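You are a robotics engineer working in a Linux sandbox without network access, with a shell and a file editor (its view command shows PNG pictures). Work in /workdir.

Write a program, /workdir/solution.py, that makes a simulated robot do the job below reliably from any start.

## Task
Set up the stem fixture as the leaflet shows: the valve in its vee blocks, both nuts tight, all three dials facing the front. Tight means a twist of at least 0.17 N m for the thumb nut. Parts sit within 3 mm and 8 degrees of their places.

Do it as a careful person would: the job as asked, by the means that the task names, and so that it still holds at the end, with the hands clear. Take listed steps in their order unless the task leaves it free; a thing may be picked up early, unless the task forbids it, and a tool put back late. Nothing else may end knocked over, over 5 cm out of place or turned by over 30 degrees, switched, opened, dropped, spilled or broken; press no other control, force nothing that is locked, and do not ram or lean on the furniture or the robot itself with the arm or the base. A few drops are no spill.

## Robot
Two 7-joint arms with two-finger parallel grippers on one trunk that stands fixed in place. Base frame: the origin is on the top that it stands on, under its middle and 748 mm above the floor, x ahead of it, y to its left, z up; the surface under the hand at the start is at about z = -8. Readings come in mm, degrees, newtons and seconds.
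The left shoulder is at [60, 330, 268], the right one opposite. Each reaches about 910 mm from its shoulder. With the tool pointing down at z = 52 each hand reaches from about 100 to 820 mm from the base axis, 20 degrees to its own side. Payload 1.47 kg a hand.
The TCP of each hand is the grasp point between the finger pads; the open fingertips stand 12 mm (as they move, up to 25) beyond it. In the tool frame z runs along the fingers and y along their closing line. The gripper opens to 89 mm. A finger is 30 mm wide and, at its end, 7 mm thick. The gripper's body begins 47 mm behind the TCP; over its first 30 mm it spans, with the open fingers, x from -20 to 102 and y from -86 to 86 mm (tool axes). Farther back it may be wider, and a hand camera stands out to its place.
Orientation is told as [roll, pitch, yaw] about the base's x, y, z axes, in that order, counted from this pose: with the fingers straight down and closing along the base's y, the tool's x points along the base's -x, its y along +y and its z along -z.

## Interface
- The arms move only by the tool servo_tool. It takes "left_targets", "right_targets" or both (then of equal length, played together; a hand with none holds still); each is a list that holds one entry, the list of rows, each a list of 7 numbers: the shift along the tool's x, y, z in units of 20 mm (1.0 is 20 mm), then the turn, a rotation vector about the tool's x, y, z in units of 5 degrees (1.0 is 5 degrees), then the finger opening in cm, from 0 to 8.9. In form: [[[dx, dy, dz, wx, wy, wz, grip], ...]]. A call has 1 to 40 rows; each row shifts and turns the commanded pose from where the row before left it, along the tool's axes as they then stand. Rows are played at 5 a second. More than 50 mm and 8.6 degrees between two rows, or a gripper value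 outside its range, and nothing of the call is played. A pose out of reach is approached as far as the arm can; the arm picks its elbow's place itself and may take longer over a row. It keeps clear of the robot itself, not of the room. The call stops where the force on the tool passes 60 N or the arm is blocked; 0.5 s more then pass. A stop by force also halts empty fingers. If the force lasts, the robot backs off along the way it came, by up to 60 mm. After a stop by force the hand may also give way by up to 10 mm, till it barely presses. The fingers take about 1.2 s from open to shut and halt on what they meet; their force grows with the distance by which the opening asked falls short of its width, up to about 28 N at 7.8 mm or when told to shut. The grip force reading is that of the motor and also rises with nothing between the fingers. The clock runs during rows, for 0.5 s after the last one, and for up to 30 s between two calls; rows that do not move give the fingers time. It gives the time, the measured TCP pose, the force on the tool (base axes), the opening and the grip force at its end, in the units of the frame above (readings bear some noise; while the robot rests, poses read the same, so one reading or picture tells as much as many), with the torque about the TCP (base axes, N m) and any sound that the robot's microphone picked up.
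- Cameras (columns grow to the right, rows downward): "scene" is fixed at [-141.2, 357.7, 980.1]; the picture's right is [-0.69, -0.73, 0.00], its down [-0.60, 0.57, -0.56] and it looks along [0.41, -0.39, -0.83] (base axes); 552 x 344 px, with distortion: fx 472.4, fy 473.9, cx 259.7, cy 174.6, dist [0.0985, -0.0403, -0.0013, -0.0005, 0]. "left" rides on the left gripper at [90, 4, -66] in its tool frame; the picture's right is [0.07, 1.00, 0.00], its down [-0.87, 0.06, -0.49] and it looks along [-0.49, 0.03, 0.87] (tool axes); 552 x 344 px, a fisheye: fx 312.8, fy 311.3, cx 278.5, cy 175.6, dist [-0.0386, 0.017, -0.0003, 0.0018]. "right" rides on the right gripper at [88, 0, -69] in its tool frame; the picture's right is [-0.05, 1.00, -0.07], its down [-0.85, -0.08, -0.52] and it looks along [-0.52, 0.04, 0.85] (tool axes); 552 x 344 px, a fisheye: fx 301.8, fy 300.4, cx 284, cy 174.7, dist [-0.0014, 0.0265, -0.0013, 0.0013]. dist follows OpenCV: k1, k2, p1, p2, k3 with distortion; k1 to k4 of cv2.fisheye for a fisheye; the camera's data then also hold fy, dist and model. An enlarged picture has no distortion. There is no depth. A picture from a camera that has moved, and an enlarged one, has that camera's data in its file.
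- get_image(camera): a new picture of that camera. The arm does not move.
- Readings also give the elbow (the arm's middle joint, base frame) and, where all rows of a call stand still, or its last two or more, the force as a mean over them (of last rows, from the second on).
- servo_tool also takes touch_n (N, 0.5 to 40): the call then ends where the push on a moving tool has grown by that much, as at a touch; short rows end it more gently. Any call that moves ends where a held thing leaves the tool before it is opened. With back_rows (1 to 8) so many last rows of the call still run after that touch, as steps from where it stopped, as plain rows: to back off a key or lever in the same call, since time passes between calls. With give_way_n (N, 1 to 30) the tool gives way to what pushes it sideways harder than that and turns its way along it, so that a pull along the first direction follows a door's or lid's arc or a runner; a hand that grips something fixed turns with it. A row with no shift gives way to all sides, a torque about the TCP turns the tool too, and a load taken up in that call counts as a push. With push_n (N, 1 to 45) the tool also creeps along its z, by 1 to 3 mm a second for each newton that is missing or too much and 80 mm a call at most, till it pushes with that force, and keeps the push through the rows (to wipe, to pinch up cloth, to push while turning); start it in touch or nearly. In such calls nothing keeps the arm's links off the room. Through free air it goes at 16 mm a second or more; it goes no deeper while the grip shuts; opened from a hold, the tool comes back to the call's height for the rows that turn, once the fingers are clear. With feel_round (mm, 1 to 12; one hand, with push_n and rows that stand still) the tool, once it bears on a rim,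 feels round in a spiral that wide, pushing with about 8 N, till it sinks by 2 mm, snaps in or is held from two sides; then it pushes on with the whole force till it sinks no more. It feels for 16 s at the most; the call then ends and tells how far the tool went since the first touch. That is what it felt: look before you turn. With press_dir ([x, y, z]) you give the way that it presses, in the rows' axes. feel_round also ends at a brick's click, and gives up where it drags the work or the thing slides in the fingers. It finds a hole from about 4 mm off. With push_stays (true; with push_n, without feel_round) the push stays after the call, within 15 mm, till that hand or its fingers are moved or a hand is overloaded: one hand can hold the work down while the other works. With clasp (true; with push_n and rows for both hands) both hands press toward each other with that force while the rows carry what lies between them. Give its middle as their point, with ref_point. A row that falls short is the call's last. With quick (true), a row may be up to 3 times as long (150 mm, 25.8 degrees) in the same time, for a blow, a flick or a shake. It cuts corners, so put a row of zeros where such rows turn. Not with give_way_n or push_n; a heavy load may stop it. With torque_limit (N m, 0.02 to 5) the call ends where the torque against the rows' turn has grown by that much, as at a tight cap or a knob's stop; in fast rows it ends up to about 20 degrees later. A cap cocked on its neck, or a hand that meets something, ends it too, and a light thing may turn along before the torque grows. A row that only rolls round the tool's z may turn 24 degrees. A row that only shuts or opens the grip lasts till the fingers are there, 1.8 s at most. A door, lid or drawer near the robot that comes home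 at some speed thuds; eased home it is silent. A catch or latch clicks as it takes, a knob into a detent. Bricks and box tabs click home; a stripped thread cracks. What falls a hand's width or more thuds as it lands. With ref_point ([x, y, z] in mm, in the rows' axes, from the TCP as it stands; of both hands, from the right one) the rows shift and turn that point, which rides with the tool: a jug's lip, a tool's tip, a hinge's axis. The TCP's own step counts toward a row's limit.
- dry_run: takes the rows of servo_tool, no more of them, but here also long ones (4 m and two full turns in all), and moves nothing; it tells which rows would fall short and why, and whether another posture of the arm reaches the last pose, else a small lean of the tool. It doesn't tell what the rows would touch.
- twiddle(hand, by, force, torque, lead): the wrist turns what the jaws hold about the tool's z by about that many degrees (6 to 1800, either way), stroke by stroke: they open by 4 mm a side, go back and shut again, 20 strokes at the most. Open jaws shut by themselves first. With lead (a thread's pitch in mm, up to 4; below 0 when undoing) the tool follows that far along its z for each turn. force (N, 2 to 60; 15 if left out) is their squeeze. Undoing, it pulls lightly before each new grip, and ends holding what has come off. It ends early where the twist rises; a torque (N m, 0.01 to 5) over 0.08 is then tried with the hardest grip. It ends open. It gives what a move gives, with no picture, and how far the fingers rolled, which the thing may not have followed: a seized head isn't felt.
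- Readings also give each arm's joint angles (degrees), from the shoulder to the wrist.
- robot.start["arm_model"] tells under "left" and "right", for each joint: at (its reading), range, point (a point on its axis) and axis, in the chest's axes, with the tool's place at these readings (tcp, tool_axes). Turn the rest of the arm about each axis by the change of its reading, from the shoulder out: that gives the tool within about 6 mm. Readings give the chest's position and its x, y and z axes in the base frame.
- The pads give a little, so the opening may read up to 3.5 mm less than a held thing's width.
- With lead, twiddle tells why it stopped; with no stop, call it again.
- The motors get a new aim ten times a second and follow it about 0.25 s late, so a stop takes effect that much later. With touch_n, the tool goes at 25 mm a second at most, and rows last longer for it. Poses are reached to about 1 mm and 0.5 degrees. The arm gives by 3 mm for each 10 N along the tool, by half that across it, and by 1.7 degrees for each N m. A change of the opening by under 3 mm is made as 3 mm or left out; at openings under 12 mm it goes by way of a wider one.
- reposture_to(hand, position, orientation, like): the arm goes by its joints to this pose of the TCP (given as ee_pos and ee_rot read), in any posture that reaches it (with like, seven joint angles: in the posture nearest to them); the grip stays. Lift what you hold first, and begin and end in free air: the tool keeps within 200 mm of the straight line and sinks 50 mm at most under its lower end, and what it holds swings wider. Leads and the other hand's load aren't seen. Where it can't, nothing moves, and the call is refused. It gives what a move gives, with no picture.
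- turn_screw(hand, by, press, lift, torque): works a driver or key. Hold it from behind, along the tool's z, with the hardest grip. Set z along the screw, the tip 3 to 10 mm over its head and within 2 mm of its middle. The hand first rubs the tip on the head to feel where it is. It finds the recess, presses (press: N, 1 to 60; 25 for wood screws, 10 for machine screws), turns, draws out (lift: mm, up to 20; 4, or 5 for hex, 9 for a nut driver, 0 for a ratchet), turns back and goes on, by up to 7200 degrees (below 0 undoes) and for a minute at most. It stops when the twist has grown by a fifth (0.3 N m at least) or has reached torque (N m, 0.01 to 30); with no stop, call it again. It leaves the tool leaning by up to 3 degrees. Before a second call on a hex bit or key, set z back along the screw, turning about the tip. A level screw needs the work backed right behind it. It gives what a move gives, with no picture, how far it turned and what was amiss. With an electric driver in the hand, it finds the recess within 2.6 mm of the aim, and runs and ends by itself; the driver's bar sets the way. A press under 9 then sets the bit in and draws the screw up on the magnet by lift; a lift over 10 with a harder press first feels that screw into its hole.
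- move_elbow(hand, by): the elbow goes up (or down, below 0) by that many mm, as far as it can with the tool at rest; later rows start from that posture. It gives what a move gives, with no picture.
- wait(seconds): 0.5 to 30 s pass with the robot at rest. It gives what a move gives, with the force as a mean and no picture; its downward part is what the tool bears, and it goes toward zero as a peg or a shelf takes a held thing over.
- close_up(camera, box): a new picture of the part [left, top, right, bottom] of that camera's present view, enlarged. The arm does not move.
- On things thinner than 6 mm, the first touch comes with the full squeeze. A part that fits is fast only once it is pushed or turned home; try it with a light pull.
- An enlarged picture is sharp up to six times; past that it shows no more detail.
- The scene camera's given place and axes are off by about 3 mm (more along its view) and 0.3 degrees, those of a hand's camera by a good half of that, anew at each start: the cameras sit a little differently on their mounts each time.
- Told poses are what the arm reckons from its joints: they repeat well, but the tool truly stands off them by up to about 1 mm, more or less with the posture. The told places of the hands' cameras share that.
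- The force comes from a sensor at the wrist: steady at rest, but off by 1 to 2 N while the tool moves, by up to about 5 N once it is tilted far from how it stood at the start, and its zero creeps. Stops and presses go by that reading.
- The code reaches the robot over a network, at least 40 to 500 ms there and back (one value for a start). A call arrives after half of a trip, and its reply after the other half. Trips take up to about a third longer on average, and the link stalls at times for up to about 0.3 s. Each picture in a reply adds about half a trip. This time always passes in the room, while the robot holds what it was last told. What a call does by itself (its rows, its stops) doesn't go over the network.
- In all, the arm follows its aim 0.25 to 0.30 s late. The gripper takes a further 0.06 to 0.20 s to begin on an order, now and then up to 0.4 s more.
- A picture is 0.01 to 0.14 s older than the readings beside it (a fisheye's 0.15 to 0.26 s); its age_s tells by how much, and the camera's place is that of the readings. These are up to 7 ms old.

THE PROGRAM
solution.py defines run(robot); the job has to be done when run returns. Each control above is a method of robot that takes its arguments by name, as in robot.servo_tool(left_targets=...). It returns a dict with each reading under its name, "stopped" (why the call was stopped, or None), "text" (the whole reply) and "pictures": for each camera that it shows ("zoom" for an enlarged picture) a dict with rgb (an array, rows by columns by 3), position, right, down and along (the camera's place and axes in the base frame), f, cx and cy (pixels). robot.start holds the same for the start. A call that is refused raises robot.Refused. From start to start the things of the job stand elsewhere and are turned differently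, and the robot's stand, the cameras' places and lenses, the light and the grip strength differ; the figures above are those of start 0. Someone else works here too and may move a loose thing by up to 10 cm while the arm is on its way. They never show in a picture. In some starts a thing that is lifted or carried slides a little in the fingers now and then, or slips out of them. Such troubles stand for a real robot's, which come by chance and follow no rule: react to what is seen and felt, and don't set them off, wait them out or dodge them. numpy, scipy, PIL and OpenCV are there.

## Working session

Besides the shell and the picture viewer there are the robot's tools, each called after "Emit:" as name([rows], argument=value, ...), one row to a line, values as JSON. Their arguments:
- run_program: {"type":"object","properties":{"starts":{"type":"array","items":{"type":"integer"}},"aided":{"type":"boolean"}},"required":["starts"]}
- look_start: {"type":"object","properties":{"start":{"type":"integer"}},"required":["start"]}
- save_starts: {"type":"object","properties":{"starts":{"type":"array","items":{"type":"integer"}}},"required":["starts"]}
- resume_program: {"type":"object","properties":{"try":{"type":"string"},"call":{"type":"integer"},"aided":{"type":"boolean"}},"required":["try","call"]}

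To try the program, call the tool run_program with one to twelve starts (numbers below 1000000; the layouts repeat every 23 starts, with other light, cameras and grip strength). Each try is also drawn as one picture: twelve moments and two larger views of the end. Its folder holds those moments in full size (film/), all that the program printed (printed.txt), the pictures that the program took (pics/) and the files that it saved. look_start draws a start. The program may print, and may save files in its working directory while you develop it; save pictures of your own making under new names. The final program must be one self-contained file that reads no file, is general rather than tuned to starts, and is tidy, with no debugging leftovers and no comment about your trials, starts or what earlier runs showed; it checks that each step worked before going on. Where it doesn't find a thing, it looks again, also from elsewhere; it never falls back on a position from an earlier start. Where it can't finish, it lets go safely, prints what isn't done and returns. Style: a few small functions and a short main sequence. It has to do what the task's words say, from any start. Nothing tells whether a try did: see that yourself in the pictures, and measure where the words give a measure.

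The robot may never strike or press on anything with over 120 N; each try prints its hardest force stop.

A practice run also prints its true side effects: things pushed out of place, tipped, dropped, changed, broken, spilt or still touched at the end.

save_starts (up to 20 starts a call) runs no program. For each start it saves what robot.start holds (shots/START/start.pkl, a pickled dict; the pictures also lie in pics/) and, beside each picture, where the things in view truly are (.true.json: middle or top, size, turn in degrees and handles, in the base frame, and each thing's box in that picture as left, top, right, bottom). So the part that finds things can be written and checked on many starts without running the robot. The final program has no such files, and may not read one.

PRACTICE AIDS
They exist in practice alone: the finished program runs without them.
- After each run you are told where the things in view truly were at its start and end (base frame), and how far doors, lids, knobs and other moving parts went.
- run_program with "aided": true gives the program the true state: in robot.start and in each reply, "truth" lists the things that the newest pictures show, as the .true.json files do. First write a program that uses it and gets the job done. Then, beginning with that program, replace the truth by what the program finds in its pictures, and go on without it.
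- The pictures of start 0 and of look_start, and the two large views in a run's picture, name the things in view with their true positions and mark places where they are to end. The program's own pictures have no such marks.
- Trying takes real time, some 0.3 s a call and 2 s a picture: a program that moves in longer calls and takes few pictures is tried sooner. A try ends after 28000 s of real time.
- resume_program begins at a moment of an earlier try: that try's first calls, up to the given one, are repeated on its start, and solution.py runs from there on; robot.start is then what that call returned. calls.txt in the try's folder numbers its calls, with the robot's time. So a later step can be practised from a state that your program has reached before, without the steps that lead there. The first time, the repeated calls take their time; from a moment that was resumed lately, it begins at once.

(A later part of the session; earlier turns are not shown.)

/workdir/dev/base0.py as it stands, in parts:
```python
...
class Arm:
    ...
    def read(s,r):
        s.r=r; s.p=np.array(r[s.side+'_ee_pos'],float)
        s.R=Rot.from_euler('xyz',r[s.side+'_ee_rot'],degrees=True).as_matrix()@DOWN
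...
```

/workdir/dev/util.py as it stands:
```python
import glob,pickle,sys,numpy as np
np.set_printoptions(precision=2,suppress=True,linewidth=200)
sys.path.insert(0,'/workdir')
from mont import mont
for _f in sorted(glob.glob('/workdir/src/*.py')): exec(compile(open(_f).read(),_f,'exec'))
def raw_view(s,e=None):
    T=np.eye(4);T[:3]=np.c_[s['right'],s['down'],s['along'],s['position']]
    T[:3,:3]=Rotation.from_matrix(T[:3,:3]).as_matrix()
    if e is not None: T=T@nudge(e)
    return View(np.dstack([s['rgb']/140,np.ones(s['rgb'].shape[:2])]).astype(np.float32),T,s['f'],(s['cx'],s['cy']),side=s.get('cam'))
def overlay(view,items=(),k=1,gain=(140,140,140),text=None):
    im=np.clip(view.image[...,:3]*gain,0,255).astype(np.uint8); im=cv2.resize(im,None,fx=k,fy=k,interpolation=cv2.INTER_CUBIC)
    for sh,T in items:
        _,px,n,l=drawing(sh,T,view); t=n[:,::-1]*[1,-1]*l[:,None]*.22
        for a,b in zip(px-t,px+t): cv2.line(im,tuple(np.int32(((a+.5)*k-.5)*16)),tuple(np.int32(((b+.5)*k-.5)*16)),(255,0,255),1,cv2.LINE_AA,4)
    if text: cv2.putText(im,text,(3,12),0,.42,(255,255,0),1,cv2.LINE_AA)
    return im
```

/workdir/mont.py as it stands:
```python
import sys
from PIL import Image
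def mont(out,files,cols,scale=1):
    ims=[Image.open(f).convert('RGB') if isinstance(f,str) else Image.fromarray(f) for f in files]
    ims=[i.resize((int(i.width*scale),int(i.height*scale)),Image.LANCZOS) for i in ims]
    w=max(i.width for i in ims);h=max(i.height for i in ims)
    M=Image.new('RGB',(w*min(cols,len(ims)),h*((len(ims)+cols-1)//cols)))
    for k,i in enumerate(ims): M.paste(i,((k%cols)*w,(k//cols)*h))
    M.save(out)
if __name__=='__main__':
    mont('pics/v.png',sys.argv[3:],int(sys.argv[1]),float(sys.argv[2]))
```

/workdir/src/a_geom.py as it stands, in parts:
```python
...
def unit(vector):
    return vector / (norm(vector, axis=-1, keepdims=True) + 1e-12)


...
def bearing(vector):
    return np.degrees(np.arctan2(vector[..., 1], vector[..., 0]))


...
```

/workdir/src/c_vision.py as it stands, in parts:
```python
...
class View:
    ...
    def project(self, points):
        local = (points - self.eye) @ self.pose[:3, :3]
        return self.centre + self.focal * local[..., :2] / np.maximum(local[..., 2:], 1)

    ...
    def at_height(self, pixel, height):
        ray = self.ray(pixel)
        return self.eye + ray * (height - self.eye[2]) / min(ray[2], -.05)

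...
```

View /workdir/pics/v.png

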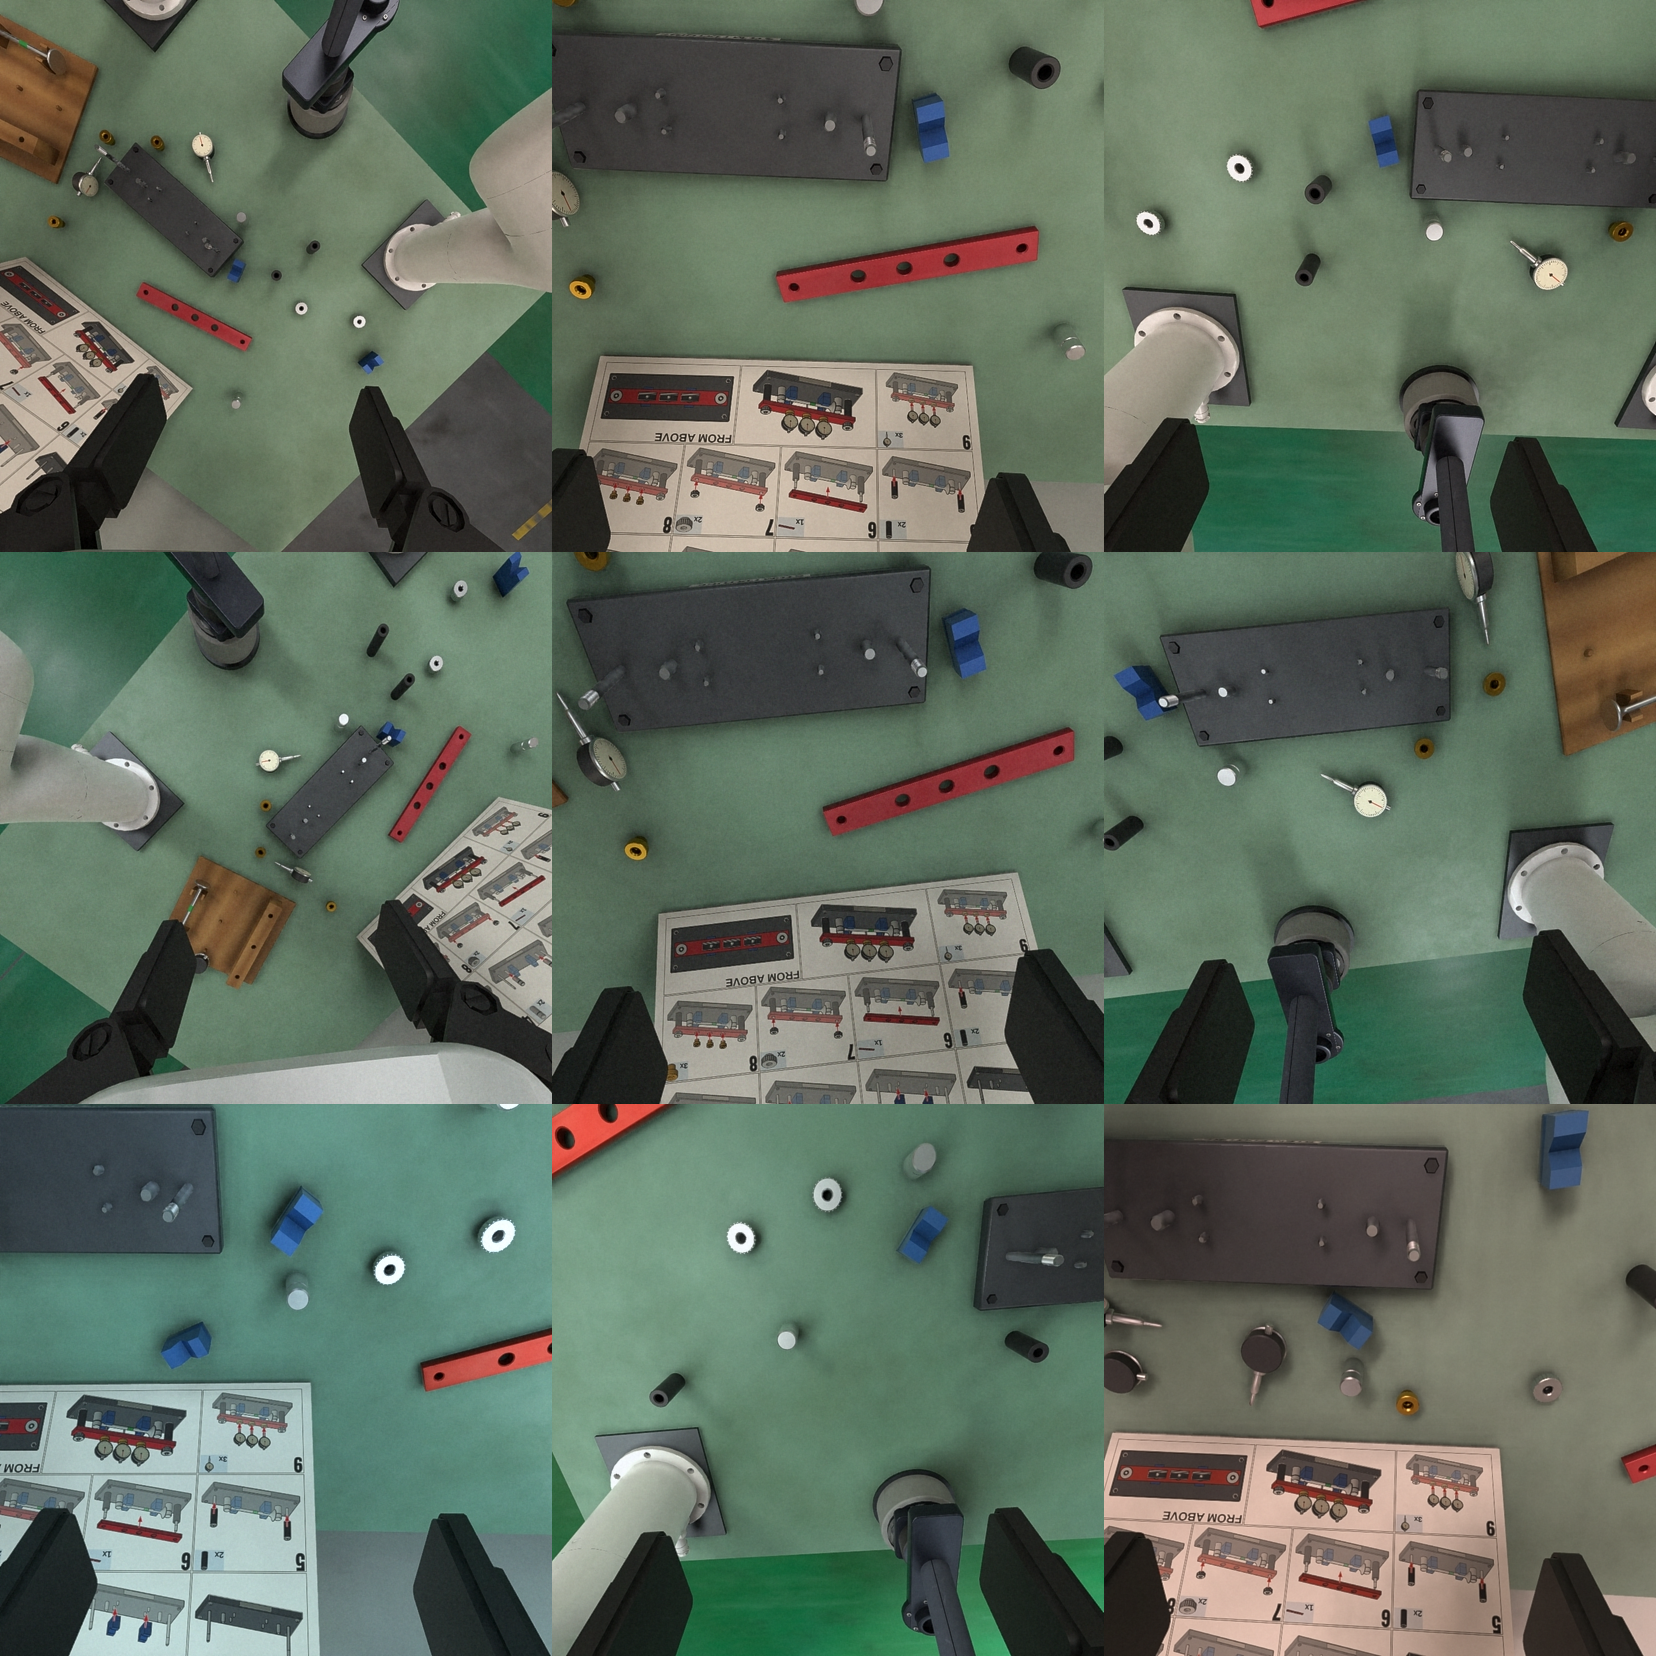

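```bash
cd /workdir; cat > t4.py <<'E'
exec(open('dev/util.py').read())
import json
from PIL import Image
from scipy.optimize import least_squares
def fv(p):
    s=json.load(open(p+'.json')); s['rgb']=np.array(Image.open(p+'.png').convert('RGB')); return raw_view(s)
A=np.array
def tri(*vp):
    M=0;b=0
    for v,p in vp:
        d=v.ray(A(p,float)); P=np.eye(3)-np.outer(d,d); M=M+P; b=b+P@v.eye
    return np.linalg.solve(M,b)
v=fv('runs/004_start0/pics/025_zoom'); o=A([0,1104])
bl,br,ft=[v.at_height(A(p)-o,-8) for p in((223,1437),(434,1285),(153,1362))]
u=unit(br-bl);w=np.cross(Z,u)
f=least_squares(lambda x:(v.project(A([bl,br])+w*x[0]+Z*x[1])-(A([(103,1256),(354,1111)])-o)).ravel(),[100,200])
print('leaf',bl,br,norm(br-bl),f.x,f.fun,'foot',(ft-bl)@u,(ft-bl)@w,'table edge',v.at_height(A([0,1400])-o,-8),v.at_height(A([500,1130])-o,-8))
S=pickle.load(open('runs/005_start0/shots.pkl','rb')); e=[-0.4,0.5,0.47,-0.14,0.1,0.14]
a,b=raw_view(S[16],e),raw_view(S[17],e); pa=lambda x,y:(a,A([x-1488,y-992])/.9); pb=lambda x,y:(b,A([x-552,y-552]))
c,d=raw_view(S[14],e),raw_view(S[15],e); pc=lambda x,y:(c,A([x-496,y-496])/.9); pd=lambda x,y:(d,A([x,y-552]))
P={'FL':tri(pa(1771,1051),pb(600,804)),'FR':tri(pa(1546,1265),pb(831,989)),'BR':tri(pa(1752,1471),pb(1087,815)),'hL':tri(pa(1921,1288),pb(884,648)),'hM':tri(pa(1837,1361),pb(967,765)),'hR':tri(pa(1755,1432),pb(1032,854)),'pegL':tri(pa(1827,1194),pb(755,743)),'pegM':tri(pa(1750,1265),pb(839,829)),'cradleLf':tri(pc(814,654),pd(156,779)),'cradleLb':tri(pc(858,700),pd(219,726)),'cradleRf':tri(pc(616,821),pd(346,953)),'cradleRb':tri(pc(663,875),pd(399,916))}
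z=P['hM'][2]
for k,p in (('rackFL',(823,621)),('rackBL',(876,578)),('rackFR',(1031,893)),('rackBR',(1071,864))): P[k]=b.at_height(pb(*p)[1],z)
P['BL']=a.at_height(pa(1964,1293)[1],P['FL'][2]); P['valve']=A([291,-403,20])
c0=(P['FL']+P['BR'])/2;c0[2]=-8;u=unit((P['FR']-P['FL'])*[1,1,0]);w=np.cross(Z,u);print(c0,bearing(u))
for k,p in P.items(): print(k,A([(p-c0)@u,(p-c0)@w,p[2]+8]))
S=pickle.load(open('runs/007_start0/shots.pkl','rb')); V=[raw_view(s) for s in S]
q=lambda i,x,y:(V[i],A([x-552*(i%3),y-552*(i//3)]))
print('bracket',tri(q(2,1437,407),q(5,1269,945)),tri(q(2,1481,408),q(5,1319,952)),tri(q(2,1481,408),q(0,283,76)),tri(q(2,1437,407),q(0,305,96)))
print('foot',[V[2].at_height(q(2,*p)[1],-4) for p in((1399,395),(1437,366),(1478,390))],'mountL',[V[2].at_height(q(2,*p)[1],0) for p in((1123,290),(1236,292),(1251,404))])
print('pole',[ (V[0].eye,V[0].ray(A([343,5.]))), (V[3].eye,V[3].ray(A([185,3.]))),(V[2].eye,V[2].ray(A([1456-1104,548.]))),(V[5].eye,V[5].ray(A([1296-1104,548.])))])
E
python3 t4.py; python3 - <<'E'
import os;os.chdir('/workdir')
from PIL import Image
from mont import mont
import numpy as np
mont('pics/v.png',['shots/15/pics/000_scene.png','shots/17/pics/000_scene.png','shots/34/pics/000_scene.png','shots/39/pics/000_scene.png'],2,1.5)
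E
```

```text
leaf [561.04 196.49  -8.  ] [ 573.14 -208.72   -8.  ] 405.3850017200133 [146.47 249.14] [-2.04  1.15  1.   -0.21] foot 3.1461491381051285 183.80767414334215 table edge [835.78 395.94  -8.  ] [ 779.8  -554.61   -8.  ]
[ 362.04 -381.45   -8.  ] -72.01968977462582
FL [-103.22 -105.78    3.77]
FR [ 100.64 -105.78    6.09]
BR [103.22 105.78   1.22]
hL [-70.84  66.38  44.98]
hM [-0.94 65.64 46.27]
hR [69.7  65.7  45.28]
pegL [-70.83 -13.75  10.53]
pegM [ -0.91 -13.44  11.14]
cradleLf [-39.67 -83.94  31.9 ]
cradleLb [-39.86 -62.36  30.75]
cradleRf [ 45.77 -85.81  27.6 ]
cradleRb [ 46.17 -63.06  28.5 ]
rackFL [-96.42  53.29  46.27]
rackBL [-93.98  79.65  46.27]
rackFR [93.06 52.65 46.27]
rackBR [91.09 79.69 46.27]
BL [-101.67  107.22    3.77]
valve [ -1.43 -74.22  28.  ]
bracket [ 80.96  23.71 100.41] [ 69.78 -25.9   95.6 ] [ 61.62 -31.91  82.8 ] [67.14 17.39 94.85]
foot [array([ 1.18, 53.41, -4.  ]), array([54.38,  7.75, -4.  ]), array([ 18.29, -54.31,  -4.  ])] mountL [array([138.08, 390.4 ,  -0.  ]), array([145.33, 258.59,   0.  ]), array([-27.38, 259.18,   0.  ])]
pole [(array([282.6, 165.9, 474.2]), array([-0.62, -0.36, -0.7 ])), (array([ 286.4, -161.7,  476.5]), array([-0.62,  0.29, -0.73])), (array([340.2,  96.1, 396.2]), array([-0.85, -0.22, -0.48])), (array([ 340. , -101. ,  398.1]), array([-0.85,  0.24, -0.46]))]
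```

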